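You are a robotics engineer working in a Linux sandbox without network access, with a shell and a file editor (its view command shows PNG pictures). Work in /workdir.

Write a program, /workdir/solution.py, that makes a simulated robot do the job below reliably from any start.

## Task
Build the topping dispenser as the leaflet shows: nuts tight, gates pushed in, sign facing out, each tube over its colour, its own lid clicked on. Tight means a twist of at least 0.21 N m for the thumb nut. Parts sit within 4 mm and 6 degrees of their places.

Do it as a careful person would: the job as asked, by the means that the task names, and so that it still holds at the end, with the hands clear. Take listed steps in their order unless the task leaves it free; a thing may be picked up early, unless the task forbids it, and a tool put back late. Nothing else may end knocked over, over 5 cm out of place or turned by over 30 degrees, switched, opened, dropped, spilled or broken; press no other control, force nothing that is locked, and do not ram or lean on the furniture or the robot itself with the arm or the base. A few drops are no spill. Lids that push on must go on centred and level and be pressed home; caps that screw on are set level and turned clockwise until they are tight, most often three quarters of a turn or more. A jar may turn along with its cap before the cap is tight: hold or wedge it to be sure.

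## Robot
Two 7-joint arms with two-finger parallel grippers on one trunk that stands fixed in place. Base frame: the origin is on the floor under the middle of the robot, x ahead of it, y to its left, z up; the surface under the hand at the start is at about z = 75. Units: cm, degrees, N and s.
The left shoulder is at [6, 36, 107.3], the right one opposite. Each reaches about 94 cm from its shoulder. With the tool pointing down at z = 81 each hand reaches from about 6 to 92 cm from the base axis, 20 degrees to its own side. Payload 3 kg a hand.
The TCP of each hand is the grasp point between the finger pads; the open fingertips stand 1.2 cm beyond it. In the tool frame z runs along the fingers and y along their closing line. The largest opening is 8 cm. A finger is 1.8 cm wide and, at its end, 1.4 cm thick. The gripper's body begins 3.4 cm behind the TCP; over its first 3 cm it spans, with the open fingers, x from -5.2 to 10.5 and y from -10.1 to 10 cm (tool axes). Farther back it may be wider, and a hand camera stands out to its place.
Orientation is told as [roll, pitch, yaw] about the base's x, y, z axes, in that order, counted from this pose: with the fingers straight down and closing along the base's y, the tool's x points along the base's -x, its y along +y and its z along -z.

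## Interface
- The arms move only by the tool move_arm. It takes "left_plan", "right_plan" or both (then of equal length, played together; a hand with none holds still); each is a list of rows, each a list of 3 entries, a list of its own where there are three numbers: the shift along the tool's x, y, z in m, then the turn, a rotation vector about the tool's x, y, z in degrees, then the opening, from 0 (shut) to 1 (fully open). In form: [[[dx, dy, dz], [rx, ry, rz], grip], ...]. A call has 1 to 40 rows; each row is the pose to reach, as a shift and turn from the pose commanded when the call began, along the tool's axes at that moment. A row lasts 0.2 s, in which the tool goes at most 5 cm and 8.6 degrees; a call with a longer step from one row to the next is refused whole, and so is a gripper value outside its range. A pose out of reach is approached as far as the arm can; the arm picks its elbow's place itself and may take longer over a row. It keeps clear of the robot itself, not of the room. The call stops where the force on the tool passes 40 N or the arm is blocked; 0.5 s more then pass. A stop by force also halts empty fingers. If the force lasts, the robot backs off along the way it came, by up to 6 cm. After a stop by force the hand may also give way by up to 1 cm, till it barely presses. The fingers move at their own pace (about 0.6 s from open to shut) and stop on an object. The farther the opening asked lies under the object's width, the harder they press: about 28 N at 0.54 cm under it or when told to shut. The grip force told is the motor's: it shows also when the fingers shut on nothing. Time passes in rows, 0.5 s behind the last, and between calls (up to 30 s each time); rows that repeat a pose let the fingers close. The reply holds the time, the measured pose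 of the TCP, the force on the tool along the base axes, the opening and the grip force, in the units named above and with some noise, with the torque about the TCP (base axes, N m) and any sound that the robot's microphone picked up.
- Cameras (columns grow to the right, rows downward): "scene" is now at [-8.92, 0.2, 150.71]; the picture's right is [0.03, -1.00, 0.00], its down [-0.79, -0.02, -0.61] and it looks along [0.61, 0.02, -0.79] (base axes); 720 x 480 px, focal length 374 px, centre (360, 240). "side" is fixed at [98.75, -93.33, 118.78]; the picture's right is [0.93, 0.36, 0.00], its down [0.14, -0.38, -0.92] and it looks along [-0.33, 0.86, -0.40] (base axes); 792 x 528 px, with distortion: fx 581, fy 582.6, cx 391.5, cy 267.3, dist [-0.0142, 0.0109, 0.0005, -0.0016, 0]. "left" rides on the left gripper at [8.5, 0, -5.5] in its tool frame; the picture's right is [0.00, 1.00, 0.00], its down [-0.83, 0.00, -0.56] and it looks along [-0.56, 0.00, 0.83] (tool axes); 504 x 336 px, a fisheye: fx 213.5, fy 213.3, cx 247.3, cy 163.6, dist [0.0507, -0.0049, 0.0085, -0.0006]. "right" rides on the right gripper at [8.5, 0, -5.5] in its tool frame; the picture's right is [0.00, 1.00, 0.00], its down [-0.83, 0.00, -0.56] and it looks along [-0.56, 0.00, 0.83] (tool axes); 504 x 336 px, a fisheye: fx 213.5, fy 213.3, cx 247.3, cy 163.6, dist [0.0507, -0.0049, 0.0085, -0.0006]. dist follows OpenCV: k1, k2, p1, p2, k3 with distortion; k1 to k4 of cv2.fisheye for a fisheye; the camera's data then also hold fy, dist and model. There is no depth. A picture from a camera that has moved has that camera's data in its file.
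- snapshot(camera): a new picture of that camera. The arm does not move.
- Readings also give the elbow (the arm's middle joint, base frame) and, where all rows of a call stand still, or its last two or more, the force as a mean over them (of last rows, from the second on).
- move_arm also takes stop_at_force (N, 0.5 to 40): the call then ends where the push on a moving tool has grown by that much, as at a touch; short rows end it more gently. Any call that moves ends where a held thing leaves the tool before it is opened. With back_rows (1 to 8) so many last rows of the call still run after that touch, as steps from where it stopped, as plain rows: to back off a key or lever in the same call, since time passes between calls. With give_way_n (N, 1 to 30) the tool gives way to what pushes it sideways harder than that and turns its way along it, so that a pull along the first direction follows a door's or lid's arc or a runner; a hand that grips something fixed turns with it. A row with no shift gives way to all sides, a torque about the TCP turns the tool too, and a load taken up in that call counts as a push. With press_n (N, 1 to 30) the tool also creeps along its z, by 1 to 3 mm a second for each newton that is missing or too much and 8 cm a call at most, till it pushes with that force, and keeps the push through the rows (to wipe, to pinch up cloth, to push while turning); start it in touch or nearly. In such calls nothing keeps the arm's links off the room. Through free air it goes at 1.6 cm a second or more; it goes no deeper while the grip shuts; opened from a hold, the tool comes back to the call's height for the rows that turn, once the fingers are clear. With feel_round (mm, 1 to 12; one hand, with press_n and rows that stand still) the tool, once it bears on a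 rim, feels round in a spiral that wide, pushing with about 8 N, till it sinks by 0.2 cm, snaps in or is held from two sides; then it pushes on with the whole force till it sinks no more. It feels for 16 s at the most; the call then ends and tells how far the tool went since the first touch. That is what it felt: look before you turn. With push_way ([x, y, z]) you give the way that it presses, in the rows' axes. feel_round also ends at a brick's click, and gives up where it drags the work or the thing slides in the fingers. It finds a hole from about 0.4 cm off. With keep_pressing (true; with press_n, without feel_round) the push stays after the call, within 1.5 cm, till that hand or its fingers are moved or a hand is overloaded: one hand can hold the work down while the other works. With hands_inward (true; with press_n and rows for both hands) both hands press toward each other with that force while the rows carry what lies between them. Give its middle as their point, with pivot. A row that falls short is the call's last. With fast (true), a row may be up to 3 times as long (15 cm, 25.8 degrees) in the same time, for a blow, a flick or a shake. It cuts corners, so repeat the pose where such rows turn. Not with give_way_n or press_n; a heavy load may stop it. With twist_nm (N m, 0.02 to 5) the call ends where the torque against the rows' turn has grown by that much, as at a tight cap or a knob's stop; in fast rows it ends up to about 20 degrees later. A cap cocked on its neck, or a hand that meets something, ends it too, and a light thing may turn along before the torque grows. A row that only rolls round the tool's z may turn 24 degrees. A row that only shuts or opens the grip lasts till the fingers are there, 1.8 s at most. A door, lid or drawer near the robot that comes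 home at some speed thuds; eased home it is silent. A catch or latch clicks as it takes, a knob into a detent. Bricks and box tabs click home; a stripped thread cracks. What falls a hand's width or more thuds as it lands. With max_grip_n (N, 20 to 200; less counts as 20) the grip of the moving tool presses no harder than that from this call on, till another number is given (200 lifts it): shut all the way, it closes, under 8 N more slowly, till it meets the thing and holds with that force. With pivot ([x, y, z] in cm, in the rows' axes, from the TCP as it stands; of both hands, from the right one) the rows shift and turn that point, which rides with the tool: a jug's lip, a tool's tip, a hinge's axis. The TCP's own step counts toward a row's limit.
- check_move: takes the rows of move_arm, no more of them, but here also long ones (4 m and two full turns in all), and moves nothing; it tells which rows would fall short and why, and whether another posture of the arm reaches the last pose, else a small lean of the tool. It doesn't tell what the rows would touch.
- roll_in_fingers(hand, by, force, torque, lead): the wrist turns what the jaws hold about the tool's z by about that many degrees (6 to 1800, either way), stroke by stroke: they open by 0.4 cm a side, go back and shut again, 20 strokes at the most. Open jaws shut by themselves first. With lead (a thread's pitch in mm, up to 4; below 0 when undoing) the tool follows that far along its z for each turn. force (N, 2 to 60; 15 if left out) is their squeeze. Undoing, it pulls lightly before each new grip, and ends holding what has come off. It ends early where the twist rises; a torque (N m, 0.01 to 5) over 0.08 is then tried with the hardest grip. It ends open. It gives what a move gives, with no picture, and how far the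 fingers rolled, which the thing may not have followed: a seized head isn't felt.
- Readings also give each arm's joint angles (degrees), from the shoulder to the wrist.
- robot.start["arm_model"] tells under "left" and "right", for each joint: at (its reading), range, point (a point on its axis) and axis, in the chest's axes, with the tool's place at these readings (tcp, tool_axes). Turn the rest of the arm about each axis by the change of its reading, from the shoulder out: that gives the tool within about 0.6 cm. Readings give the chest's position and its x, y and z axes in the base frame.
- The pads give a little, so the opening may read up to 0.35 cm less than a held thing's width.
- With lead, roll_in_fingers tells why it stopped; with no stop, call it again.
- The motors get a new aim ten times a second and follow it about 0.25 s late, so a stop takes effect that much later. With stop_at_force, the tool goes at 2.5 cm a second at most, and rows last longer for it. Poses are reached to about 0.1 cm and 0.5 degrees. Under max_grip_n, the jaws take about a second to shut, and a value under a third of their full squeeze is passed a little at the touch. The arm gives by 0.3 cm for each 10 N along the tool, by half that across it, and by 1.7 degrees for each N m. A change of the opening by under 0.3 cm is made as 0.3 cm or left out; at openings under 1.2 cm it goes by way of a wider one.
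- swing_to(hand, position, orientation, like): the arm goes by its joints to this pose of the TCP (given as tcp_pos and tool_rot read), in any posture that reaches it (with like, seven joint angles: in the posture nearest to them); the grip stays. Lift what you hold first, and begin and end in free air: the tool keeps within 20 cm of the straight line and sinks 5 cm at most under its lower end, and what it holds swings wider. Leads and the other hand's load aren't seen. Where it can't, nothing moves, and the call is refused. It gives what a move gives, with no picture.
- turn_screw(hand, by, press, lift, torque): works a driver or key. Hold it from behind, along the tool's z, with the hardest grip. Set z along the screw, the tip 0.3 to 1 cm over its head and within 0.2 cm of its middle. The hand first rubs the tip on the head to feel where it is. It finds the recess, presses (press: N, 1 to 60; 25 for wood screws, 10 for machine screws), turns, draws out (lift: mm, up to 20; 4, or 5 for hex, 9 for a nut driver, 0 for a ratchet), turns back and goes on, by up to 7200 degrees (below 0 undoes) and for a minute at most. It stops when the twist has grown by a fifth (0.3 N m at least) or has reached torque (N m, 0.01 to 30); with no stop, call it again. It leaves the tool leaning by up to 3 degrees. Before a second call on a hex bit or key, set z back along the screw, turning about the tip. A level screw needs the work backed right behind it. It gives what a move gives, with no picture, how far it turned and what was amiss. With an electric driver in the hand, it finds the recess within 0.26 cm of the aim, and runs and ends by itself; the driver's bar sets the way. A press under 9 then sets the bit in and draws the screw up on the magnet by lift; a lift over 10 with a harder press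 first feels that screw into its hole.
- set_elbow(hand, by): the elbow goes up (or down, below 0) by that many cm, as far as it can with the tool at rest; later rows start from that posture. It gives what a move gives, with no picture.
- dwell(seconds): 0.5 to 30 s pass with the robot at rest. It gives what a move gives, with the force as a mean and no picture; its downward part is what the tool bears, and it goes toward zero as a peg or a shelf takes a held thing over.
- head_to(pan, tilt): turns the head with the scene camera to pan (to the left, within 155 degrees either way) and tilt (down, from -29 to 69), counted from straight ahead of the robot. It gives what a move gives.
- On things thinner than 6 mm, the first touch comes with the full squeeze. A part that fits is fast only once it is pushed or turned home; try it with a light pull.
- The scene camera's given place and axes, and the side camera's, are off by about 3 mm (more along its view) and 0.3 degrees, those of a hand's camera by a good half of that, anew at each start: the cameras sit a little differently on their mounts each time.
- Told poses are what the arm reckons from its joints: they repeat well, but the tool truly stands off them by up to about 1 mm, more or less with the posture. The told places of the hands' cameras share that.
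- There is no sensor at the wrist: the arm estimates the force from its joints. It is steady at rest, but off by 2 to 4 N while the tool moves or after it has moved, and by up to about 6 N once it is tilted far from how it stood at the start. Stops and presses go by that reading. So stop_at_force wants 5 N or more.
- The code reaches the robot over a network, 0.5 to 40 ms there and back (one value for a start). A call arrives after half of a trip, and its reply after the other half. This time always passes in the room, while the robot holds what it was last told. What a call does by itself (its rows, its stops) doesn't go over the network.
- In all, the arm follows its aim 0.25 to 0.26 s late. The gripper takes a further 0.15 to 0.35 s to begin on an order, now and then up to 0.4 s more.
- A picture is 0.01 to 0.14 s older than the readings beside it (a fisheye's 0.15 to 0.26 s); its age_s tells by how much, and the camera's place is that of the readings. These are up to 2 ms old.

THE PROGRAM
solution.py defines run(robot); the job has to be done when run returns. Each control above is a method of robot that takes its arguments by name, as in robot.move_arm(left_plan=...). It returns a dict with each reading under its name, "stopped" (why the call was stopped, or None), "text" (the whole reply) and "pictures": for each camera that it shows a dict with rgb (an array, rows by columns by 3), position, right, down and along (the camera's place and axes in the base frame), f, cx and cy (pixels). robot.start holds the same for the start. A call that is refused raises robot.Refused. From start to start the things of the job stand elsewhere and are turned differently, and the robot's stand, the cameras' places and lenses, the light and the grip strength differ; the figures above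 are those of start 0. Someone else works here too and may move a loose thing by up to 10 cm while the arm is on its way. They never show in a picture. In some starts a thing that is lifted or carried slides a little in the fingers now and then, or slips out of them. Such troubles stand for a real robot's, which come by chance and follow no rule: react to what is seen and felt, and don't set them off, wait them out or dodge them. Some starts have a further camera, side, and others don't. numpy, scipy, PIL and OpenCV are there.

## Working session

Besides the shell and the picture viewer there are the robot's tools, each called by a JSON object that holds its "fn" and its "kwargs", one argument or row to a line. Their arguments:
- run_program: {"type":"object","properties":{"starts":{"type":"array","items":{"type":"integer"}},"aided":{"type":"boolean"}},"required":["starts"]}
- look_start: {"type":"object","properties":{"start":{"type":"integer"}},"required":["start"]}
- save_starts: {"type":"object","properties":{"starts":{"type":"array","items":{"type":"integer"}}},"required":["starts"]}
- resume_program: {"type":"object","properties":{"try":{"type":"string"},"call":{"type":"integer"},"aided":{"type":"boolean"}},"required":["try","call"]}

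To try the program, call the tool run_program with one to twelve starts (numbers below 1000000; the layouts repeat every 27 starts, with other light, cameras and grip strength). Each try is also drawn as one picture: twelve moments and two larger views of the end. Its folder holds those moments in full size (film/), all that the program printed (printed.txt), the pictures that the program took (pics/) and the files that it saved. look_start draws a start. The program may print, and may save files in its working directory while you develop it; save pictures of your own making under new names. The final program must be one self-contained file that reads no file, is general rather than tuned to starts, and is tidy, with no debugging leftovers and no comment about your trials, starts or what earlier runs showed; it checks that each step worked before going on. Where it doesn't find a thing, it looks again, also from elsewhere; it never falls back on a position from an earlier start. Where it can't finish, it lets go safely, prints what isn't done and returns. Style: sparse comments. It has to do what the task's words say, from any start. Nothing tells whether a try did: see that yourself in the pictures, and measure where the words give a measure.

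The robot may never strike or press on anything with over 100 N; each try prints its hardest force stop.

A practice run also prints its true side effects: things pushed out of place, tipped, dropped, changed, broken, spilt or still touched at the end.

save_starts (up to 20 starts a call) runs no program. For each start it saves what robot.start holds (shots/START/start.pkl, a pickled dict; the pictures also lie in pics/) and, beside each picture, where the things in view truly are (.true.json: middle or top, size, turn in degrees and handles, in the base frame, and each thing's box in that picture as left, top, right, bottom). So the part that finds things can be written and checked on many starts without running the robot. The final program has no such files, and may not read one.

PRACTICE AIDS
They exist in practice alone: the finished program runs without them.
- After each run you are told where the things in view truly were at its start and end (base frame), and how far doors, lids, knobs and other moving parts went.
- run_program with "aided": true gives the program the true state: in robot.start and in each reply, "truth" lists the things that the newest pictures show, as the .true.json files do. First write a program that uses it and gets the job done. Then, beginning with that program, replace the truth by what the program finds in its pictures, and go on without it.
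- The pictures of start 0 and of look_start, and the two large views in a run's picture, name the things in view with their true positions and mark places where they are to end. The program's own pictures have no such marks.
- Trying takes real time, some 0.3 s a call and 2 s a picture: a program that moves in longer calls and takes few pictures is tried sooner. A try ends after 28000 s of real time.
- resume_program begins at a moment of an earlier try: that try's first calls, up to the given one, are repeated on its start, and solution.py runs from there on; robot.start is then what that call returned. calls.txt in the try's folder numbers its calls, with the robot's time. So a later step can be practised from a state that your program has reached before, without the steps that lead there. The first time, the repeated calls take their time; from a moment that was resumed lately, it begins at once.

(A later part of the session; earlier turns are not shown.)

```bash
cd /workdir && cat src/70_handle.py
```

```text
# ---------------------------------------------------------------- handling parts

SURVEY = [(x, pitch, ys) for x, pitch in ((70, 0), (60, 15), (41, 20)) for ys in ((38, -12), (12, -38))]
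NUT_TORQUE, NUT_LEAD, NUT_STROKE = 0.3, 1.25, 270
BRACE_FORCE = 29
SLOT_TRIES = ((0, 0, 0.4), (0, 0.12, 0.4), (0, -0.1, 0.4), (0.15, 0, 0.45), (-0.15, 0, 0.45), (0, 0, 0.8))  # x, z, lag
IN_HAND = (0.1, 0.03, 0, 0, 0, 0)
SUNK = (0, 0.03, 0.3, 0, 4, 0)
SLID = (0.3, 0.03, 0.3, 1, 4, 0.5)
HOLDS = ((0, IN_HAND, 6, 0), (0, SUNK, 24, 0.1), (0, SLID, 24, 0.17), (1.2, SLID, 24, 0.22), (2.4, SLID, 24, 0.22))
IN_PLACE = (0.12, 0.12, 0, 0, 0, 1)
FIXED = (0.001, 0.001, 0, 0, 0, 0)
CLAMPED = (0.08, 0, 0.4, 0, 2, 0)
IN_SLOT = (0.2, 0.2, 0, 0, 0, 1)
ASKEW = (0.3, 0.3, 0.2, 3, 3, 3)


class Worker:
    """Looks at parts, takes them, puts them down and fits them."""

    def __init__(self, robot):
        self.rig = Rig(robot)
        self.bench = self.planner = self.holder_home = None

    def tour(self, height=107):
        """Takes pictures of the whole table with both hands, from above everything."""
        rig, views = self.rig, {hand: [] for hand in self.rig.hands}
        for hand in rig.hands:
            if self.bench:
                rig.park(hand)
            hand.opening = FULLY_OPEN
        rig.play({hand: between(hand.pose, raised(hand.pose, 108 - hand.pose[2, 3]), 3, 7) for hand in rig.hands})
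        for x, pitch, ys in SURVEY:
            goals = {hand: pointing_down((x, y, height), 0, pitch) for hand, y in zip(rig.hands, ys)}
            rig.play({hand: between(hand.pose, goal, 3.5, 7) + [goal] for hand, goal in goals.items()})
            for hand in rig.hands:
                views[hand].append(rig.look(hand))
        return views

    def refit(self, thing, views, sigma=ON_TABLE, least=POSSIBLE, own_axes=False):
        """Refines a thing's pose and tells whether it was seen where it is expected."""
        kind, parts = thing.kind, [thing]
        if kind is HOLDER:
            kind, parts = self.bench.whole(thing), [thing, *self.bench.riders(thing)]
        look = partial(examine, kind, views=views, others=self.bench.others(*parts), sigma=sigma, own_axes=own_axes)
        seen = max(look(thing.pose, reach=15, starts=100), look(thing.pose, reach=4), key=score_of)
        if sigma is ON_TABLE and apart(thing.pose, seen.pose)[0] > 0.5:
            seen = max(seen, look(seen.pose, reach=15, starts=100), key=score_of)
        log("  refit", thing.kind.name, P(seen.pose), difference(thing.pose, seen.pose), seen.score)  #DEV
        if seen.score < least:
            return False
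        self.bench.relocate(thing, seen.pose)
        thing.score = seen.score
        return True

    def look_round(self, hand, point):
        """Views of a point from some sides."""
        views = []
        self.rig.make_ready(hand)
        for yaw in (0, -70, 70):
            out = unit((point - hand.shoulder) * (1, 1, 0))
            heading = np.degrees(np.arctan2(out[1], out[0])) + yaw
            for back, pitch, height in itertools.product((0, 6, -8, 12, -16, 20), (0, 20), (20, 33)):
                pose = pointing_down((*(point - back * out)[:2], TABLE_Z + height), heading, pitch)
                own = hand.balls(pose, FULLY_OPEN)
                if (hand.slack(pose) > 1 and self.rig.rooms(own, [self.bench.wall, *self.bench.things]).min() > 2
                        and self.rig.route(hand.alone, hand.pose, pose)):
                    self.rig.travel(hand, pose, FULLY_OPEN)
                    views.append(self.rig.look(hand))
                    break
        if not views and apart(hand.pose, hand.rest)[0] > 5:
            self.rig.park(hand)
            return self.look_round(hand, point)
        return views or [self.rig.look(hand)]

    def nearer_hand(self, point):
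        return self.rig.hands[int(point[1] < 0)]

    def places_to_search(self, thing, kind, views, known):
        """A thing's last place, then likely places round it, then likely places all over the table."""
        places = [thing.centre]
        yield thing.centre
        for reach in (28, 150):
            if reach > 28:
                views += sum(self.tour(110).values(), [])
            guesses = self.bench.guesses(kind, views, known, thing.centre, reach)
            fresh = (guess.centre for guess in guesses if cdist([guess.centre], places).min() > 3)
            for place in itertools.islice(fresh, 3):
                places.append(place)
                yield place

    def find_again(self, thing):
        """Looks closely at the places where a thing may be, till it is seen for sure."""
        bench, views, visited = self.bench, [], []
        kind = bench.whole(thing)
        known = bench.others(thing, *bench.riders(thing), *self.rig.lost)
        best = Thing(kind, thing.pose, 0)
        for place in self.places_to_search(thing, kind, views, known):
            if all(np.linalg.norm(place - other) > 10 for other in visited):
                visited.append(place)
                views += self.look_round(self.nearer_hand(place), place)
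                self.check_neighbours(place, views[-3:], known)
            found = bench.guesses(kind, views, known, place, kind.shape.radius + 4)[:3]
            found += [examine(kind, each.pose, views, known, reach=15, starts=100) for each in (thing, best)]
            best = max(found, key=score_of)
            if thing.kind is not STAND and best.score < 0.6:
                tilted = leaning(found + bench.odd_guesses(kind, views, known, found[0].centre), views, known)
                log("  tilted", P(tilted.pose), tilted.score)  #DEV
                best = tilted if tilted.score > best.score + 0.1 else best
            log("  searched", kind.name, place, [(P(each.pose), round(float(each.score), 2)) for each in found + [best]])  #DEV
            if best.score > SURE:
                break
        if best.score < (SEEN if np.linalg.norm(best.pose[:3, 3] - thing.pose[:3, 3]) > 0.5 else FAINT):
            raise Trouble(f"the {kind.name} can't be found")
        bench.relocate(thing, best.pose)
        thing.score = best.score

    def check_neighbours(self, place, views, known):
        """Takes the loose parts near a place that are no longer seen there from the known to the lost things."""
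        for other in self.bench.loose:
            if other in known and np.linalg.norm(other.centre - place) < 15 and not self.refit(other, views, least=SEEN):
                known.remove(other)
                self.rig.lost.insert(0, other)

    def measure_stand(self, *hands):
        stand = self.bench.the(STAND)
        views = [view for hand in hands for view in self.look_round(hand, stand.centre)]
        if not self.refit(stand, views, least=SURE):
            self.find_again(stand)
        for bridge in self.bench.every(BRIDGE):
            if bridge.parent:
                self.refit(bridge, views, IN_PLACE)
        return views

    def outmatched(self, thing, view):
        """Whether a picture shows a thing more clearly at another place near by."""
        kind, known = self.bench.whole(thing), self.bench.others(thing, *self.bench.riders(thing))
        return any(guess.score > thing.score + 0.08 and np.linalg.norm(guess.centre - Thing(kind, thing.pose).centre) > 0.7
                   for guess in self.bench.guesses(kind, [view], known, thing.centre, kind.shape.radius + 11))

    def confirm(self, thing, hand):
        """Looks at a thing from where the hand is. Tells whether it is still about where it was."""
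        before, score, view = thing.pose, thing.score, self.rig.look(hand)
        for other in self.bench.loose:
            if other is not thing and np.linalg.norm(other.centre - thing.centre) < 13:
                self.refit(other, [view], least=SURE)
        seen = self.refit(thing, [view], least=min(0.6 * score, SEEN))
        distance, angle = apart(before, thing.pose)
        if not seen or ((thing.score < 0.8 * score or distance > 0.5) and self.outmatched(thing, view)):
            self.find_again(thing)
            if apart(before, thing.pose)[0] < 0.3:
                thing.score = FAINT  # it is there, but hard to see from that side
            return False
        return distance < 0.8 and (angle < 6 or not thing.kind.period)

    def missed(self, hand, thing, how):
        hand.failures.append(hand.pose)
        self.rig.lost.append(thing)
        raise Trouble(f"{how} the {thing.kind.name}")

    def take(self, thing, plan):
        """Takes a thing by the grasp that plan() gives, following it if it has been moved."""
        rig = self.rig
        for _ in range(8):
            grasp = plan()
            if grasp is None:
                rig.lost.append(thing)
                raise Trouble(f"there is no way to take the {thing.kind.name}")
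            hand, tool = grasp.hand, thing.pose @ grasp.take
            log(" take", thing.kind.name, P(thing.pose), hand.name, grasp.grip, "lean %.0f" % lean_of(tool), grasp.cost)  #DEV
            tips = over_table(hand.balls(tool, grasp.grip.width)) + TABLE_Z
            hover = thing.surface()[:, 2].max() + 2.2 - tips
            rig.make_ready(hand)
            above, end = raised(tool, max(hover + 5, TABLE_Z + 12 - tips)), grasp.goal @ inverse(grasp.hold)
            if not (rig.stops(hand, hand.pose, above) and rig.stops(hand, above, raised(end, 6), thing, grasp.hold)):
                log("  no way", bool(rig.stops(hand, hand.pose, above)))  #DEV
                hand.failures.append(tool)
                continue
            rig.travel(hand, above, FULLY_OPEN)
            if self.confirm(thing, hand):
                rig.move(hand, raised(thing.pose @ grasp.take, hover), 1.5)
                if self.confirm(thing, hand):
                    break
        else:
            raise Trouble(f"the {thing.kind.name} can't be made out")
        if thing.kind is HOLDER and self.holder_home is None:
            self.holder_home = thing.pose
        tool = thing.pose @ grasp.take
        rig.set_jaws(hand, grasp.grip.width + grasp.grip.play)
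        rig.move(hand, raised(tool, hover - 1.5))
        if rig.move(hand, tool, 0.35, stop_at_force=6) and apart(hand.pose, tool)[0] > 0.25:
            self.missed(hand, thing, "the fingers met something over")
        rig.settle_at(hand, tool)
        rig.set_jaws(hand, 0, GENTLE if thing.kind in SMALL else FIRM)
        log("  gripped", hand.gap, hand.reading("grasp_force"), hand.reading("contact_force"), difference(tool, hand.pose))  #DEV
        width = grasp.grip.width
        if not (0.3 if grasp.grip.rough else max(width - 0.5, 0.2 * width)) < hand.gap < width + 0.3:
            rig.set_jaws(hand, max(hand.gap + 0.6, grasp.grip.width + grasp.grip.play))
            self.missed(hand, thing, "the fingers didn't shut well on")
        miss = difference(np.eye(4), inverse(hand.pose) @ tool) * (1, 0, 1, 0, 1, 0)
        hand.load, hand.hold = thing, nudged(np.eye(4), miss) @ grasp.hold
        hand.grip = replace(grasp.grip, width=min(width, hand.gap + 0.3))
        rig.move(hand, raised(tool, 2), 0.6)
        return grasp

    def check_hold(self, hand, view):
        """Measures how the load lies in the fingers."""
        options = []
        for sag, sigma, reach, doubt in HOLDS:
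            guess = shift(*-sag * hand.pose[2, :3]) @ hand.hold
            hold, score = fit(hand.load.kind.shape, guess, [view.in_tool_frame()], sigma, (), reach,
                              inverse(guess)[:3, 3], 12 * reach)
            options.append((score - (doubt or min(apart(hand.hold, hold)[0] ** 2 * 4, 0.12)), hold))
        hold = max(options, key=lambda option: option[0])[1]
        log("  hold", difference(hand.hold, options[0][1])[:2], options[0][0], *([] if hold is options[0][1] else [x for s, h in options[1:] for x in ("SLID", difference(hand.hold, h), s)]), "gap", hand.gap)  #DEV
        hand.hold = hold
        self.bench.relocate(hand.load, hand.pose @ hold)

    def release(self, hand):
        hand.load = None
        self.rig.set_jaws(hand, hand.gap + 0.2 + min(hand.grip.play, 1))
        self.rig.move(hand, raised(hand.pose, 4), 0.8)

    def put_down(self, hand, goal):
        rig, thing = self.rig, hand.load
        rig.travel(hand, raised(goal @ inverse(hand.hold), 3))
        self.check_hold(hand, rig.look(hand))
        tool = goal @ inverse(hand.hold)
        if not rig.move(hand, raised(tool, 0.4), 0.4, stop_at_force=6):
            rig.move(hand, raised(tool, -0.1), 0.15, stop_at_force=6)
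        if hand.pose[2, 3] > tool[2, 3] + 0.8:
            raise Trouble(f"something is in the way under the {thing.kind.name}")
        self.release(hand)
        self.bench.relocate(thing, thing.kind.settled(goal))

    def set_aside(self, hand):
        if hand.load:
            self.put_down(hand, self.planner.parking(hand))

    def lower_load(self, hand):
        """Lets the load down on whatever is under it."""
        if hand.load:
            self.rig.move(hand, raised(hand.pose, TABLE_Z - hand.load.surface()[:, 2].min()), 0.3, stop_at_force=6)
            self.release(hand)

    def relay(self, thing, plan):
        grasp = self.take(thing, plan)
        self.put_down(grasp.hand, grasp.goal)

    def clear_away(self, thing, reserved):
        self.make_room(thing, reserved)
        if thing.kind in LARGE and not self.planner.stopover(thing, reserved=reserved):
            place, tenants = self.planner.vacancy(thing, reserved)
            for other in tenants:
                self.clear_away(other, [*reserved, place, *[Thing(ELBOW_ROOM, each.pose) for each in (thing, place)]])
        self.relay(thing, lambda: self.planner.stopover(thing, reserved=reserved))

    def make_room(self, thing, reserved=()):
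        reserved = [*reserved, Thing(ELBOW_ROOM, shift(*thing.centre))]
        for other in self.planner.crowders(thing):
            self.relay(other, lambda: self.planner.stopover(other, reserved=reserved))

    def aim(self, hand, seat):
        """Brings the load to the mouth of its seat, looking at both on the way."""
        rig, parent, views = self.rig, seat.parent, []
        for height in (6, 1.5):
            rig.move(hand, seat.hover(hand, height))
            views.append(rig.look(hand))
            self.check_hold(hand, views[-1])
            if (views[-1].sees(parent.surface(100), self.bench.blockers(parent)).mean() > 0.25
                    and not self.refit(parent, views, FIXED if parent.kind is STAND else IN_PLACE, FAINT)):
                raise Trouble(f"the {parent.kind.name} isn't where it was")
        near, mouth = [seat.pose(seat.depth + short) @ inverse(hand.hold) for short in (0.8, 0.4)]
        if rig.move(hand, near, 0.5, max_grip_n=FIRM, stop_at_force=12) and apart(hand.pose, near)[0] > 0.3:
            raise Trouble(f"the {hand.load.kind.name} has met something before its seat")
        rig.settle_at(hand, mouth, apply(hand.hold, hand.load.kind.leads), seat.way)

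    def shortfall(self, hand, seat):
        return (seat.pose() - hand.load.pose)[:3, 3] @ seat.way

    def slide_in(self, hand, seat):
        """Lowers the load into its seat, feeling round where it catches and pushing where it is tight, and lets go."""
        rig, home, mouth = self.rig, max(seat.stiff + 0.2, seat.depth / 6), max(seat.depth - 0.22, 0.2)
        rig.travel(hand, seat.hover(hand))
        for _ in range(3):
            self.aim(hand, seat)
            rig.move(hand, seat.pose(-0.3) @ inverse(hand.hold), 0.15, stop_at_force=7)
            log("  short", self.shortfall(hand, seat))  #DEV
            if self.shortfall(hand, seat) > mouth:
                before = hand.pose  #DEV
                rig.play({hand: [hand.pose] * 3}, press_n=12, feel_round=3,
                         push_way=(seat.way @ hand.pose[:3, :3]).tolist())
                log("  felt", self.shortfall(hand, seat), difference(np.eye(4), inverse(before) @ hand.pose))  #DEV
            if home < self.shortfall(hand, seat) < mouth:
                rig.move(hand, seat.pose(-1) @ inverse(hand.hold), 0.15, stop_at_force=22)
                log("  pushed", self.shortfall(hand, seat))  #DEV
            short = self.shortfall(hand, seat)
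            if short < home:
                return self.release(hand)
            rig.move(hand, shift(*seat.way * (short - seat.depth - 1.5)) @ hand.pose, 0.4)
        raise Trouble(f"the {hand.load.kind.name} doesn't go home")

    def bear_down(self, hand):
        if hand.reading("contact_force")[2] < BRACE_FORCE / 2:
            self.rig.play({hand: [hand.pose] * 8}, press_n=BRACE_FORCE, keep_pressing=True,
                          push_way=(-hand.pose[2, :3]).tolist())

    @contextlib.contextmanager
    def held_down(self, hand, seat):
        """Has the other hand hold the stand down, as it would tip under a push from the front."""
        rig, helper = self.rig, self.rig.other(hand)
        rig.travel(hand, seat.hover(hand))
        rig.set_jaws(helper, BRACE_GAP)
        tool = next((tool for tool in self.planner.braces(helper, seat, hand.hold, 0.7)
                     if rig.route(helper.alone, helper.pose, raised(tool, 2))), None)
        if tool is None:
            hand.failures.append(seat.pose() @ inverse(hand.hold))
            raise Trouble("the other hand can't hold the stand")
        log("  brace", helper.name, P(inverse(self.bench.the(STAND).pose) @ tool), tool[:3, 2])  #DEV
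        rig.travel(helper, raised(tool, 2))
        rig.settle_at(helper, raised(tool, 0.4))
        self.bear_down(helper)
        log("  braced", difference(tool, helper.pose), helper.reading("contact_force"))  #DEV
        try:
            yield
        finally:
            rig.move(helper, raised(tool, 2.5), 0.4)

    def shove(self, hand, seat, lag):
        """Pushes the load home in short steps that each correct its line, unless it lags at the mouth."""
        commanded, mouth, start = hand.pose, seat.depth - 0.6, self.shortfall(hand, seat)
        for short in np.r_[np.arange(start - 0.5, mouth - 0.5, -0.25), spread(-0.5, min(start, mouth - 0.3), 0.5)[-2::-1]]:
            goal = seat.pose(short) @ inverse(hand.hold)
            commanded = commanded @ inverse(hand.pose) @ goal
            if self.rig.move(hand, goal, 0.13, stop_at_force=25):
                commanded = hand.pose
                break
            log("  shove", short, difference(np.eye(4), inverse(seat.pose(short)) @ hand.load.pose)[:4], hand.reading("contact_force"), self.rig.other(hand).reading("contact_force"))  #DEV
            if hand.reading("contact_force") @ seat.way < -30 or self.shortfall(hand, seat) > max(short + lag, mouth):
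                break
        eased = seat.pose(max(self.shortfall(hand, seat) + 0.2, -0.2)) @ inverse(hand.hold)
        self.rig.move(hand, hand.pose @ inverse(commanded) @ eased, 0.3)

    def push_in(self, hand, seat):
        """Pushes the load into a slot that grips it and lets go. Takes hold again while it is seen to stick out."""
        rig, thing = self.rig, hand.load
        with self.held_down(hand, seat):
            for x, z, lag in SLOT_TRIES:
                slot = replace(seat, offset=seat.offset @ shift(x, 0, z))
                self.aim(hand, slot)
                self.shove(hand, slot, lag)
                if self.shortfall(hand, slot) < seat.depth - 1.5:
                    break
                rig.move(hand, slot.pose(seat.depth + 1.5) @ inverse(hand.hold), 0.2)
                self.bear_down(rig.other(hand))
            else:
                raise Trouble(f"the {thing.kind.name} has missed its slot")
            self.release(hand)
        for _ in range(3):
            views = [rig.look(hand), *self.measure_stand(hand)]
            self.refit(seat.parent, views, IN_PLACE, SURE)
            short = self.sticking_out(thing, seat, views)
            if short < 0.25:
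                return
            thing.pose = seat.pose(short)
            tool = thing.pose @ inverse(hand.hold)
            rig.set_jaws(hand, hand.grip.width + hand.grip.play)
            with self.held_down(hand, seat):
                rig.play({hand: between(hand.pose, raised(tool, 4), 1, 5) + between(raised(tool, 4), tool, 0.5, 5)})
                rig.set_jaws(hand, 0)
                hand.load = thing
                self.shove(hand, seat, lag)
                self.release(hand)

    def sticking_out(self, thing, seat, views):
        seen = max((examine(thing.kind, seat.pose(short), views, self.bench.others(thing), IN_SLOT, reach=9, starts=30)
                    for short in np.linspace(0, seat.depth, 11)), key=score_of)
        log("  sticks out", difference(np.eye(4), inverse(seat.pose()) @ seen.pose), seen.score)  #DEV
        return (seat.pose() - seen.pose)[:3, 3] @ seat.way if seen.score > SEEN else 0

    def come_over(self, point, opening):
        """Brings the handier hand over a point, pointing down, with its last joint in the middle of its range."""
        tool = pointing_down(point)
        hand = max(self.rig.hands, key=lambda each: 10 * min(each.slack(tool), 4) + each.side * point[1]
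                   - apart(each.pose, tool)[0] / 3)
        tool = tool @ turn(z=hand.side * (hand.posture(tool)[0][6] + 45))
        self.rig.make_ready(hand)
        self.rig.travel(hand, raised(tool, 3), opening)
        return hand, tool

    def roll(self, hand, tool, angle):
        """Winds the wrist back and rolls a nut by one stroke, clear of the joint's limits. Tells whether it is tight."""
        rig, tool = self.rig, raised(tool, hand.pose[2, 3] - tool[2, 3])
        start = -hand.side * (hand.posture(hand.pose)[0][6] + 45)
        path = [tool @ turn(z=part) for part in np.linspace(start, -angle / 2, int(abs(start + angle / 2) / 8) + 2)]
        rig.play({hand: path + path[-1:]})
        rig.raise_elbow(hand, 2)
        reply = rig.call("roll_in_fingers", hand=hand.name, by=angle, force=20, lead=np.sign(angle) * NUT_LEAD,
                         torque=NUT_TORQUE if angle > 0 else 3 * NUT_TORQUE)
        log("  rolled", hand.reading("joint angles"))  #DEV
        hand.opening = hand.gap
        return "torque asked for" in (reply["stopped"] or "")

    def screw(self, nut, strokes):
        rig = self.rig
        hand, tool = self.come_over(apply(nut.pose, (0, 0, 2.65)), 4.6)
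        rig.settle_at(hand, tool)
        tight = any(self.roll(hand, tool, angle) for angle in strokes)
        rig.move(hand, raised(hand.pose, 9), 1.5)
        self.measure_stand(hand)
        return tight

    def tighten(self, nut):
        """Screws a nut down. One that stops short of the bridge is undone a little first."""
        for undoing in (0, 2):
            tight = self.screw(nut, [-NUT_STROKE] * undoing + [NUT_STROKE] * 14)
            if tight and self.touch(apply(nut.pose, (0, 0, NUT_HEIGHT)), 6) < 0.3:
                return
        raise Trouble("the thumb nut doesn't get tight on the bridge")

    def touch(self, point, force):
        """Presses down at a point with the shut fingers. Gives how far over it they stop."""
        rig = self.rig
        hand, tool = self.come_over(point + FINGERTIP * UP, 0)
        rig.settle_at(hand, raised(tool, 1.5))
        rig.move(hand, raised(tool, -2.3), 0.1, stop_at_force=force)
        height = hand.pose[2, 3] - tool[2, 3]
        rig.move(hand, raised(tool, 3), 0.5)
        log("  touched", height)  #DEV
        return height

    def click(self, lid):
        for force in (28, 37):
            height = self.touch(apply(lid.pose, (0, 0, 1.4)), force)
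            log("  pressed", height, self.rig.heard)  #DEV
            if "snap" in self.rig.heard:
                break
        if height > (0.35 if "snap" in self.rig.heard else 0.15):
            raise Trouble(f"the {lid.kind.name} doesn't click on")

    def fetch(self, thing, target):
        """Takes a thing by a grasp that also suits the site that target(thing) gives, changing its hold if need be."""
        def direct():
            return self.planner.grasp(self.planner.site(thing), target(thing))

        if not direct():
            self.make_room(thing)
            for _ in range(4):
                if not direct():
                    self.relay(thing, lambda: self.planner.stopover(thing, target(thing)))
        return self.take(thing, direct)

    def install(self, things, seat):
        """Fits the handiest of some like parts and returns it."""
        planner, target = self.planner, partial(self.planner.target, seat=seat)
        grasps = {thing: planner.grasp(planner.site(thing), target(thing)) for thing in things}
        thing = min(things, key=lambda each: grasps[each].cost if grasps[each] else 2000 - planner.site(each).open())
        hand = self.fetch(thing, target).hand
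        (self.push_in if seat.gripping else self.slide_in)(hand, seat)
        thing.pose = seat.pose()
        if not self.in_place(thing, hand, seat.stiff):
            self.rig.lost.append(thing)
            raise Trouble(f"the {thing.kind.name} isn't in its place")
        thing.parent = seat.parent
        return thing

    def in_place(self, thing, hand, proud=0.0):
        """Whether a part is seen where it belongs, from where the hand is or else from round it."""
        for look in (lambda: [self.rig.look(hand)], lambda: self.look_round(hand, thing.centre)):
            seen = examine(thing.kind, raised(thing.pose, proud / 2), look(), self.bench.others(thing), ASKEW,
                           reach=15, starts=100)
            distance, angle = apart(raised(thing.pose, proud / 2), seen.pose)
            log("  seated", difference(thing.pose, seen.pose), seen.score)  #DEV
            if seen.score > POSSIBLE and distance < 0.5 + proud / 2 and angle < (2.5 if thing.kind in LARGE else 8):
                return True
        return False

    def recover(self):
        """Puts down what the hands still hold after a trouble, and looks for what has got lost or moved."""
        rig = self.rig
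        for hand in rig.hands:
            if hand.load:
                self.set_aside(hand)
            elif hand.opening < FULLY_OPEN:
                rig.set_jaws(hand, hand.gap + (hand.opening == 0))
                rig.move(hand, raised(hand.pose, 4), 1)
        self.measure_stand(self.nearer_hand(self.bench.the(STAND).centre))
        while rig.lost:
            self.find_again(rig.lost[-1])
            rig.lost.pop()
```

```bash
cd /workdir && cat src/60_plan.py
```

```text
# ---------------------------------------------------------------- planning

PITCHES = [0] + [side * angle for angle in (10, 15, 20, 30, 38, 41, 45, 52, 60, 75, 90, 105, 120, 130, 150) for side in SIDES]
FIXTURES = (LEAFLET, EASEL_FOOT, RACK)
FURNITURE = (*FIXTURES, HOLDER, SIGN)
IN_CLIPS = shift(0, CLIP_Y, BASE_TOP)
SIGN_SPAN, SIGN_LEAN, SIGN_SPLAY = 14.15, 26.5, 6
BRACES = ((PITCH, ROW_Y, 13.9, 0), (14.3, -4.6, BASE_TOP, 0.3), (POST_X, ROW_Y, 12.4, 1.5))  # x, y, z and a cost
BRACE_GAP = 1.5
MOST_INWARD = 60
POST_GRIP_Z, POST_WIDTH, POST_LIFT = 8.9, 1.8, 0.4


@dataclass
class Seat:
    """Where a part belongs on its parent, how deep it goes in along which of its axes, and how much of that is stiff."""
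    parent: Thing
    offset: np.ndarray
    depth: float
    stiff: float = 0.0
    axis: tuple = (0, 0, -1)
    gripping: bool = False
    hands: list = None

    def pose(self, short=0.0):
        return self.parent.pose @ self.offset @ shift(*-short * np.array(self.axis))

    def hover(self, hand, height=6):
        return raised(self.pose(self.depth + 1.5) @ inverse(hand.hold), height)

    @property
    def way(self):
        return self.pose()[:3, :3] @ self.axis


@dataclass
class Grasp:
    """A way to bring a part to a goal: take is the tool in the part's frame, hold the part in the tool's."""
    cost: float
    hand: Hand
    grip: Grip
    take: np.ndarray
    hold: np.ndarray
    goal: np.ndarray


@lru_cache(maxsize=8192)
def tool_on_part(grip, yaw, pitch):
    return turn(*grip.slant) @ pointing_down(grip.centre, yaw, pitch)


class Site:
    """A pose in which a part is taken or put, with the best tool pose there for each way of holding it."""

    def __init__(self, rig, thing, pose, most_lean=60, ignored=(), foreseen=(), makeshift=False):
        self.rig, self.part, self.most_lean = rig, Thing(thing.kind, pose), most_lean
        self.things = [rig.bench.wall, *rig.bench.others(thing, *rig.bench.riders(thing), *ignored), *foreseen]
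        self.hands, self.run_up, self.exact = rig.hands, [np.zeros(3)], False
        self.grips = makeshift_grips(self.part) if makeshift else thing.kind.grips
        self.turns = pose @ np.array(thing.kind.symmetries[:1 if makeshift else None])
        self.stance = lru_cache(maxsize=None)(self.stance)

    def strain(self, hand, tool, spare=0.4):
        if lean_of(tool) > self.most_lean + 3 or hand not in self.hands:
            return np.inf
        joints, slack = hand.posture(tool)[:2]
        if joints[0] > MOST_INWARD or slack < spare or (slack := min(slack, hand.slack(raised(tool, 12)))) < spare:
            return np.inf
        failures = [angle for distance, angle in (apart(pose, tool) for pose in hand.failures) if distance < 3]
        if len(failures) > 2:
            return np.inf
        return ((lean_of(tool) / 20) ** 2 + 1.5 / (slack + 0.5) + abs(joints[6]) / 400
                + max(-hand.side * tool[1, 3], 0) / 20 + sum(1 + 5 * ramp(angle, 90, 0) for angle in failures))

    def crowding(self, hand, tool, gap):
        own = hand.balls(tool, gap)
        if over_table(own) < 0.1 or (not hand.load and self.rig.rooms(own, [self.part])[0] < 0.1):
            return np.inf
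        if self.rig.rooms(np.vstack([own[::9], own[-ARM_BALLS:]]), self.things).min() < 0.35:
            return np.inf
        own = np.vstack([own + (*offset, 0) for offset in self.run_up])
        rooms = self.rig.rooms(own, self.things)
        other = self.rig.other(hand)
        if rooms.min() < 0.35 or self.rig.arms_apart({hand: raised(tool, 20), other: other.rest}) < 2:
            return np.inf
        above = np.vstack([coarse(own) + (0, 0, height, 0) for height in range(0, 26, 3)])
        approach = self.rig.rooms(above, self.rig.bench.every(LEAFLET)).min()
        return np.inf if approach < 0.2 else (np.maximum(2 - rooms, 0) ** 2).sum() + (3 - approach) ** 2 / 2

    def stance(self, hand, grip, yaw, pitch):
        best = np.inf, None
        if not grip.pitches[0] <= pitch <= grip.pitches[1] or (grip.rough and self.exact):
            return best
        tools = self.turns @ tool_on_part(grip, yaw, pitch)
        tools = tools[tools[:, 2, 2] < -np.cos(np.radians(self.most_lean + 3))]
        for strain, k in sorted((self.strain(hand, tool, 0.05 if grip.rough else 0.4), k) for k, tool in enumerate(tools)):
            if strain >= best[0]:
                break
            cost = strain + self.crowding(hand, tools[k], grip.width + grip.play)
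            if cost < best[0]:
                best = cost, tools[k]
        return best

    def open_to(self, hand):
        return any(self.stance(hand, grip, yaw, pitch)[1] is not None
                   for pitch in PITCHES for grip in self.grips for yaw in grip.yaws)

    def open(self):
        return any(map(self.open_to, self.hands))

    def takers(self):
        return list(filter(self.open_to, self.hands))


def post_of(stand, side):
    return apply(stand, (side * POST_X, ROW_Y, POST_GRIP_Z))


def post_travel(start, goal):
    return sum(np.linalg.norm(post_of(goal, side) - post_of(start, side)) for side in SIDES)


def swivelled(pose, pivot, angle):
    return shift(*pivot) @ turn(z=angle) @ shift(*-pivot) @ pose


def heel_of(stand, side):
    """The point about which the stand turns while its other end is lifted."""
    return apply(stand, (side * 16.8, 0, POST_GRIP_Z))


def towed(stand, side, goal):
    """The stand's poses as a post is drawn straight till that end is where it is in the goal."""
    way, poses = np.zeros(3), [stand]
    for _ in range(3):
        way += heel_of(goal, side) - heel_of(poses[-1], side)
        poses, count = [stand], int(np.linalg.norm(way)) + 1
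        for _ in range(count):
            post = post_of(poses[-1], side)
            lever = post - heel_of(poses[-1], -side)
            spin = np.cross(lever, way / count)[2] / (lever @ lever)
            poses.append(shift(*way / count) @ swivelled(poses[-1], post, np.degrees(spin)))
    return poses


def swung(stand, side, goal):
    """The stand's poses as a post is led round the far end till the stand is turned like the goal."""
    angle = wrapped(yaw_of(goal) - yaw_of(stand))
    return [swivelled(stand, heel_of(stand, -side), part) for part in np.linspace(0, angle, int(abs(angle) / 2) + 2)]


@dataclass
class Draw:
    """One move of the stand by the post on one side."""
    course: callable
    side: int
    start: np.ndarray
    goal: np.ndarray

    @cached_property
    def poses(self):
        return self.course(self.start, self.side, self.goal)


def passed_by(draws):
    return [pose for draw in draws for pose in draw.poses]


class Planner:
    """Chooses grasps, stopovers and the stand's place. It moves nothing."""

    def __init__(self, rig):
        self.rig, self.bench = rig, rig.bench
        self.dispenser = Thing(BUILT, self.bench.the(STAND).pose)

    def site(self, thing, pose=None, most_lean=60, **company):
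        return Site(self.rig, thing, thing.pose if pose is None else pose, most_lean, **company)

    def imagined(self, things):
        """A planner for a bench with other things on it."""
        rig = copy.copy(self.rig)
        rig.bench = copy.copy(self.bench)
        rig.bench.things = things
        return Planner(rig)

    def finished(self, stand, outline=BUILT):
        return self.imagined([*self.bench.every(*FURNITURE), Thing(STAND, stand), Thing(outline, stand)])

    def shut_in(self, thing, outline):
        """Whether a loose part can be got at now, but not once the dispenser has grown to this outline."""
        later = self.finished(self.dispenser.pose, STAND if thing.kind is CUP else outline)
        return not later.site(thing, None, 50).open() and self.site(thing, ignored=self.bench.loose).open()

    def target(self, thing, seat):
        site = self.site(thing, seat.pose(), 20)
        site.exact = True
        if seat.gripping:
            seat.hands = site.hands = seat.hands or self.pushers(thing, seat)
            site.run_up = np.outer(spread(-seat.depth - 1, 0, 2.1), seat.way)
        return site

    def pushers(self, thing, seat):
        """The hands that can push a part into its seat while the other one holds the stand."""
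        grip, hands = thing.kind.grips[0], []
        for hand in self.rig.hands:
            tool = max((seat.pose() @ pointing_down(grip.centre, yaw) for yaw in grip.yaws), key=hand.slack)
            if any(True for _ in self.braces(self.rig.other(hand), seat, inverse(tool) @ seat.pose(), 1.3)):
                hands.append(hand)
        return hands or self.rig.hands

    def grasp(self, source, target):
        best = None
        for pitch, grip, hand in itertools.product(PITCHES, source.grips, self.rig.hands):
            least_lean = 0 if any(grip.slant) else abs(abs(pitch) - tilt_of(target.part.pose))
            for yaw in grip.yaws:
                bound = (best.cost if best else 1000) - grip.cost
                if least_lean <= target.most_lean + 3 and (least_lean / 20) ** 2 < bound:
                    first, take = source.stance(hand, grip, yaw, pitch)
                    second, put = target.stance(hand, grip, yaw, pitch) if first < bound else (np.inf, None)
                    if first + second < bound:
                        best = Grasp(first + second + grip.cost, hand, grip, inverse(source.part.pose) @ take,
                                     inverse(put) @ target.part.pose, target.part.pose)
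        return best

    def resting_places(self, thing, rest, near, reserved=(), teams=()):
        """Free poses on the table that a hand of each team reaches."""
        kind = self.bench.whole(thing)
        things = [self.bench.wall, *self.bench.others(thing, *self.bench.riders(thing)), *reserved]
        for point in self.bench.free_spots(thing, near, reserved, 3 if tilt_of(rest) < 1 else 6):
            if all(any(hand.slack(pointing_down(point + 4 * UP)) > 0.5 for hand in team) for team in teams):
                for yaw in range(0, max(kind.period, 1) if tilt_of(rest) < 1 else 360, 30):
                    pose = shift(*point) @ turn(z=yaw) @ rest
                    skin = apply(pose, thinned(kind.shape.skin, 150))
                    if on_table(self.bench.table, skin, 4) and self.rig.rooms(balls(skin, 0.01), things).min() > 1.5:
                        yield pose

    def righting(self, thing, pose):
        """A move that leaves a tipped part less tipped where it lies."""
        site = self.site(thing, pose)
        return next(filter(None, (self.grasp(site, self.site(thing, goal)) for goal in thing.kind.less_tipped(pose))), None)

    def stopover(self, thing, target=None, reserved=(), makeshift=False):
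        """A move to a place on the table from which the target is in reach, or where the part can be righted."""
        source, kind = self.site(thing, makeshift=makeshift), thing.kind
        teams = [site.takers() for site in (source, target) if site]
        near = [thing.centre, target.part.centre if target else (55, thing.centre[1], TABLE_Z)]
        if tilt_of(thing.pose) > 20:
            near += [(55, thing.centre[1] / 2, TABLE_Z)]
        foreseen = [] if target else [self.dispenser]
        tilt = tilt_of(thing.pose)
        rests = [turn(*tilt_axis(pose) * tilt_of(pose)) for pose in kind.less_tipped(thing.pose)]
        rests += [way for way in kind.tipped if abs(tilt_of(way) - tilt) <= 20]
        for rest in [kind.resting(rest) for rest in rests if tilt - tilt_of(rest) < (75 if makeshift else 105)]:
            options = []
            for count, pose in zip(range(500), self.resting_places(thing, rest, near, reserved, teams)):
                site = self.site(thing, pose, foreseen=foreseen)
                first = second = self.grasp(source, site)
                if first and tilt_of(kind.settled(pose)) > 40:
                    second = self.righting(thing, kind.settled(pose))
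                elif first and target and tilt_of(thing.pose) < 20:
                    second = self.grasp(site, target)
                if second:
                    options.append((first.cost + second.cost + 0.1 * len(options), first))
                if len(options) >= max(6 - count // 15, 1):
                    break
            if options:
                return min(options, key=lambda option: option[0])[1]
        return None if makeshift else self.stopover(thing, target, reserved, True)

    def vacancy(self, thing, reserved):
        """A place for a large part, and the fewest small ones that have to leave it."""
        loose, source, options = self.bench.loose, self.site(thing), []
        bare = self.imagined(self.bench.others(*loose))
        for pose in bare.resting_places(thing, np.eye(4), [thing.centre], reserved, [source.takers()]):
            place = Thing(thing.kind, pose)
            options.append((place, [other for other in loose if place.distance(other.surface(40)).min() < 2]))
        for place, tenants in sorted(options, key=lambda option: len(option[1])):
            if self.grasp(source, self.site(thing, place.pose, ignored=tenants, foreseen=[self.dispenser])):
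                return place, tenants
        raise Trouble(f"there is no place to put the {thing.kind.name} aside")

    def parking(self, hand):
        """A free place on the table for a hand's load as it is held."""
        thing = hand.load
        rests = [np.eye(4), *map(thing.kind.resting, thing.kind.tipped)]
        for rest in sorted(rests, key=lambda rest: lean_of(rest @ inverse(hand.hold))):
            for pose in itertools.islice(self.resting_places(thing, rest, [thing.centre], teams=[[hand]]), 400):
                for symmetry in thing.kind.symmetries:
                    site, tool = self.site(thing, pose @ symmetry), pose @ symmetry @ inverse(hand.hold)
                    if site.strain(hand, tool) < np.inf and site.crowding(hand, raised(tool, 0.3), hand.gap + 1) < 5:
                        return pose @ symmetry
        raise Trouble(f"there is no place to put the {thing.kind.name} down")

    def crowders(self, thing):
        """The fewest loose neighbours that have to go before a thing can be taken."""
        near = sorted((other for other in self.bench.loose if other is not thing),
                      key=lambda other: np.linalg.norm(other.centre - thing.centre) - other.kind.shape.radius)
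        groups = [group for count in range(4) for group in itertools.combinations(near[:5], count)]
        return next((group for makeshift in (False, True) if self.site(thing, ignored=near, makeshift=makeshift).open()
                     for group in groups if self.site(thing, ignored=group, makeshift=makeshift).open()), ())

    def braces(self, hand, seat, hold, least_room):
        """Poses in which a hand's fingertips bear on the dispenser, clear of the other hand as it fills a seat."""
        rig, stand = self.rig, self.bench.the(STAND).pose
        start, end = [seat.pose(short) @ inverse(hold) for short in (seat.depth + 1.5, -0.5)]
        push = [raised(start, 6), start, *between(start, end, 3.6, 5), raised(end, 4)]
        pusher = np.vstack([coarse(rig.other(hand).balls(tool, 5)) for tool in push])
        middle, things, options = apply(inverse(stand), end[:3, 3])[0], [self.bench.wall, *self.bench.things], []
        for (x, y, z, cost), side, yaw, pitch in itertools.product(BRACES, SIDES, range(0, 360, 30), range(-60, 61, 15)):
            tool = stand @ pointing_down((side * x, y, z), yaw, pitch) @ shift(0.9 * np.sign(pitch), 0, -FINGERTIP)
            if min(hand.slack(tool), hand.slack(raised(tool, 8))) > 1 and abs(side * x - middle) > 3:
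                own = np.vstack([coarse(hand.balls(raised(tool, height), BRACE_GAP)) for height in (0, 3)])
                if (room := min(clearance(own, pusher), 4)) > least_room:
                    lever = 3 * (abs(side * x - middle) > 16)
                    options.append((cost + lever + 6 / room + (pitch / 45) ** 2 + 1 / hand.slack(tool), tool))
        for _, tool in sorted(options, key=lambda option: option[0]):
            own = hand.balls(raised(tool, 0.4), BRACE_GAP)
            if min(over_table(own), *rig.rooms(own, things)) > 0.9 and rig.free_above(own, things, 0.6):
                yield tool

    def sign_team(self, stand, wider=0.0):
        """The tools in the sign's frame as the backs of two open fingers press on its ends, clear of the bridge."""
        ends = {hand: hand.side * np.sign(stand[1, 0]) for hand in self.rig.hands}
        return {hand: pointing_down((end * (SIGN_SPAN + wider), -1.25, 2.75), 90 - end * SIGN_SPLAY, -SIGN_LEAN)
                for hand, end in ends.items()}

    def stand_slack(self, stand):
        """The least reach that the arms have to spare in the steps, with the stand in this pose."""
        slack = min(hand.slack(raised(stand @ IN_CLIPS @ offset, height))
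                    for hand, offset in self.sign_team(stand).items() for height in (0, 8))
        for x, z in itertools.product((-POST_X, 0, POST_X), (4, 30)):
            if slack > 0:
                tool = pointing_down(apply(stand, (x, 0, z)))
                slack = min(slack, max(hand.slack(tool) for hand in self.rig.hands) - 2)
        return slack

    def in_reach(self, stand, room):
        """Whether the hands have reach and room to spare for building on a stand in this pose."""
        if self.stand_slack(stand) < room + 0.3:
            return False
        tools = {hand: stand @ IN_CLIPS @ offset for hand, offset in self.sign_team(stand).items()}
        own = np.vstack([hand.balls(tool, FULLY_OPEN) for hand, tool in tools.items()])
        things = [self.bench.wall, *self.bench.every(LEAFLET, RACK)]
        turning = np.vstack([circle(*post_of(stand, side) + 7 * UP, 10.8, 2)[:, :3] for side in SIDES])
        return (self.rig.rooms(np.vstack([own, balls(turning, 0.1)]), things).min() > room
                and self.rig.arms_apart(tools) > 1 + room)

    def post_grip(self, draw):
        """A hand and its path that lead a post through a draw, closing along the way."""
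        posts = np.array([post_of(pose, draw.side) for pose in draw.poses])
        headings = [np.degrees(np.arctan2(y, x)) for x, y, _ in np.gradient(posts, axis=0)]
        things = [self.bench.wall, *self.bench.every(*FURNITURE, TUBE)]
        for pitch, hand, yaw in itertools.product((0, -15, 15, -30, 30), self.rig.hands, (-90, 90)):
            path = [pointing_down(post, heading + yaw, pitch) for post, heading in zip(posts, headings)]
            checked = path[::3] + [path[-1], raised(path[0], 8), raised(path[-1], 8)]
            if (all(hand.slack(tool) > 0.8 for tool in checked)
                    and all(self.rig.rooms(hand.balls(tool, 4), things).min() > 0.8 for tool in checked)):
                return hand, path
        return None, None

    def in_the_way(self, poses, margin=1.5):
        things = self.bench.others(self.bench.the(STAND))
        skins = [thing.surface(int(12 * thing.kind.shape.radius)) for thing in things]
        points, base = np.vstack(skins), STAND.shape.solids[0]
        room = np.min([base.distance(apply(inverse(pose), points) * (1, 1, 0)) for pose in poses[::-3]], axis=0)
        owners = np.repeat(np.arange(len(things)), list(map(len, skins)))
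        before = base.distance(apply(inverse(poses[0]), points) * (1, 1, 0))
        return list({things[k].parent or things[k]: k for k in owners[room < np.minimum(margin, before - 0.2)]})

    def passable(self, poses, kinds=FURNITURE):
        return not any(thing.kind in kinds for thing in self.in_the_way(poses))

    def stand_ways(self, first, goals):
        """Ways that begin with the given draws and go on to a goal, with the parts in their way, the easiest first."""
        start = first[-1].poses[-1] if first else self.bench.the(STAND).pose
        queue = sorted((post_travel(start, goal), k, side, None) for k, goal in enumerate(goals) for side in SIDES)
        while queue:
            length, k, side, way = heapq.heappop(queue)
            if way:
                yield way
                continue
            tow = Draw(towed, side, start, goals[k])
            draws = [*first, tow, Draw(swung, -side, tow.poses[-1], goals[k])]
            if self.passable(passed_by(draws), FIXTURES):
                blocking = self.in_the_way(passed_by(draws))
                cost = length + sum(45 if thing.kind is HOLDER else 5 + 2 * thing.kind.shape.radius for thing in blocking)
                heapq.heappush(queue, (cost, k, side, (draws, blocking)))

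    def openings(self, stand, goals):
        """Draws that may bring the stand out of a tight spot, beginning with none."""
        def possible(course, start, ends):
            draws = [Draw(course, side, start, end) for end in ends for side in SIDES]
            return [draw for draw in draws if self.passable(draw.poses) and self.post_grip(draw)[0]]

        def swings(start):
            return possible(swung, start, [start @ turn(z=way * angle) for angle in (25, 50, 80) for way in SIDES])

        yield []
        tows = possible(towed, stand, [shift(*12 * turn(z=yaw)[:3, 0]) @ stand for yaw in range(90, 271, 45)])
        ways = [[draw] for draw in tows + swings(stand)] + [[tow, swing] for tow in tows for swing in swings(tow.poses[-1])]
        yield from sorted(ways, key=lambda way: 40 * len(way) + min(post_travel(way[-1].poses[-1], goal) for goal in goals))

    def stand_move(self):
        """Draws that bring the stand within reach, and the parts to clear away before."""
        stand = self.bench.the(STAND).pose
        poses = [shift(x, y, stand[2, 3]) @ turn(z=side * 90 + yaw) for x in np.arange(45, 77, 1.5)
                 for y in range(-24, 25, 2) for side in SIDES for yaw in range(-30, 31, 10)]
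        for room in (1.5, 0.9):
            goals, unfit = [pose for pose in poses if self.in_reach(pose, room) and self.passable([stand, pose])], set()
            for first in self.openings(stand, goals) if goals else ():
                for draws, blocking in self.stand_ways(first, goals):
                    if id(draws[-1].goal) not in unfit and all(self.post_grip(draw)[0] for draw in draws):
                        if self.finished(draws[-1].goal).holder_move(min(room, 1.2)):
                            return draws, blocking
                        unfit.add(id(draws[-1].goal))
        raise Trouble("there is no place for the stand")

    def sign_in_reach(self, pose, room):
        """Whether both hands can take the sign in this pose and bring it over the clips."""
        stand, sign = self.bench.the(STAND).pose, self.bench.the(SIGN)
        things = [self.bench.wall, *self.bench.others(sign, self.bench.the(HOLDER))]
        tools = {hand: pose @ offset for hand, offset in self.sign_team(stand, 1).items()}
        return (all(hand.slack(raised(tool, height)) > room for hand, tool in tools.items() for height in (0, 6))
                and all(self.rig.rooms(hand.balls(tool, FULLY_OPEN), things).min() > room for hand, tool in tools.items())
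                and self.rig.arms_apart(tools) > 1.2 + room
                and all(self.rig.free_above(hand.balls(tool, FULLY_OPEN), things, 0.7 * room) for hand, tool in tools.items())
                and self.rig.route(self.sign_team(stand), raised(pose, 2), raised(stand @ IN_CLIPS, 3), sign) is not None)

    def holder_move(self, *rooms):
        """A move of the holder that brings the sign within reach of both hands, with as much room as can be."""
        holder, stand = self.bench.the(HOLDER), self.bench.the(STAND).pose
        source, sign = self.site(holder), inverse(holder.pose) @ self.bench.the(SIGN).pose
        skin = thinned(self.bench.whole(holder).shape.skin, 150)
        turns = [turn(z=90 * np.sign(stand[1, 0]) + yaw) for yaw in sorted(range(-40, 41, 8), key=abs)]
        points = [point for point in self.bench.free_spots(holder, [holder.centre], (), 1.5)
                  if all(np.linalg.norm(point - hand.shoulder) < 95 for hand in self.rig.hands)]
        for room, point, rotation in itertools.product(rooms if source.open() else (), points, turns):
            pose = shift(*point) @ rotation
            if (self.sign_in_reach(pose @ sign, room) and self.rig.rooms(balls(apply(pose, skin), 0.01), source.things).min() > 1
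                    and (grasp := self.grasp(source, self.site(holder, pose)))):
                return grasp
        return None
```

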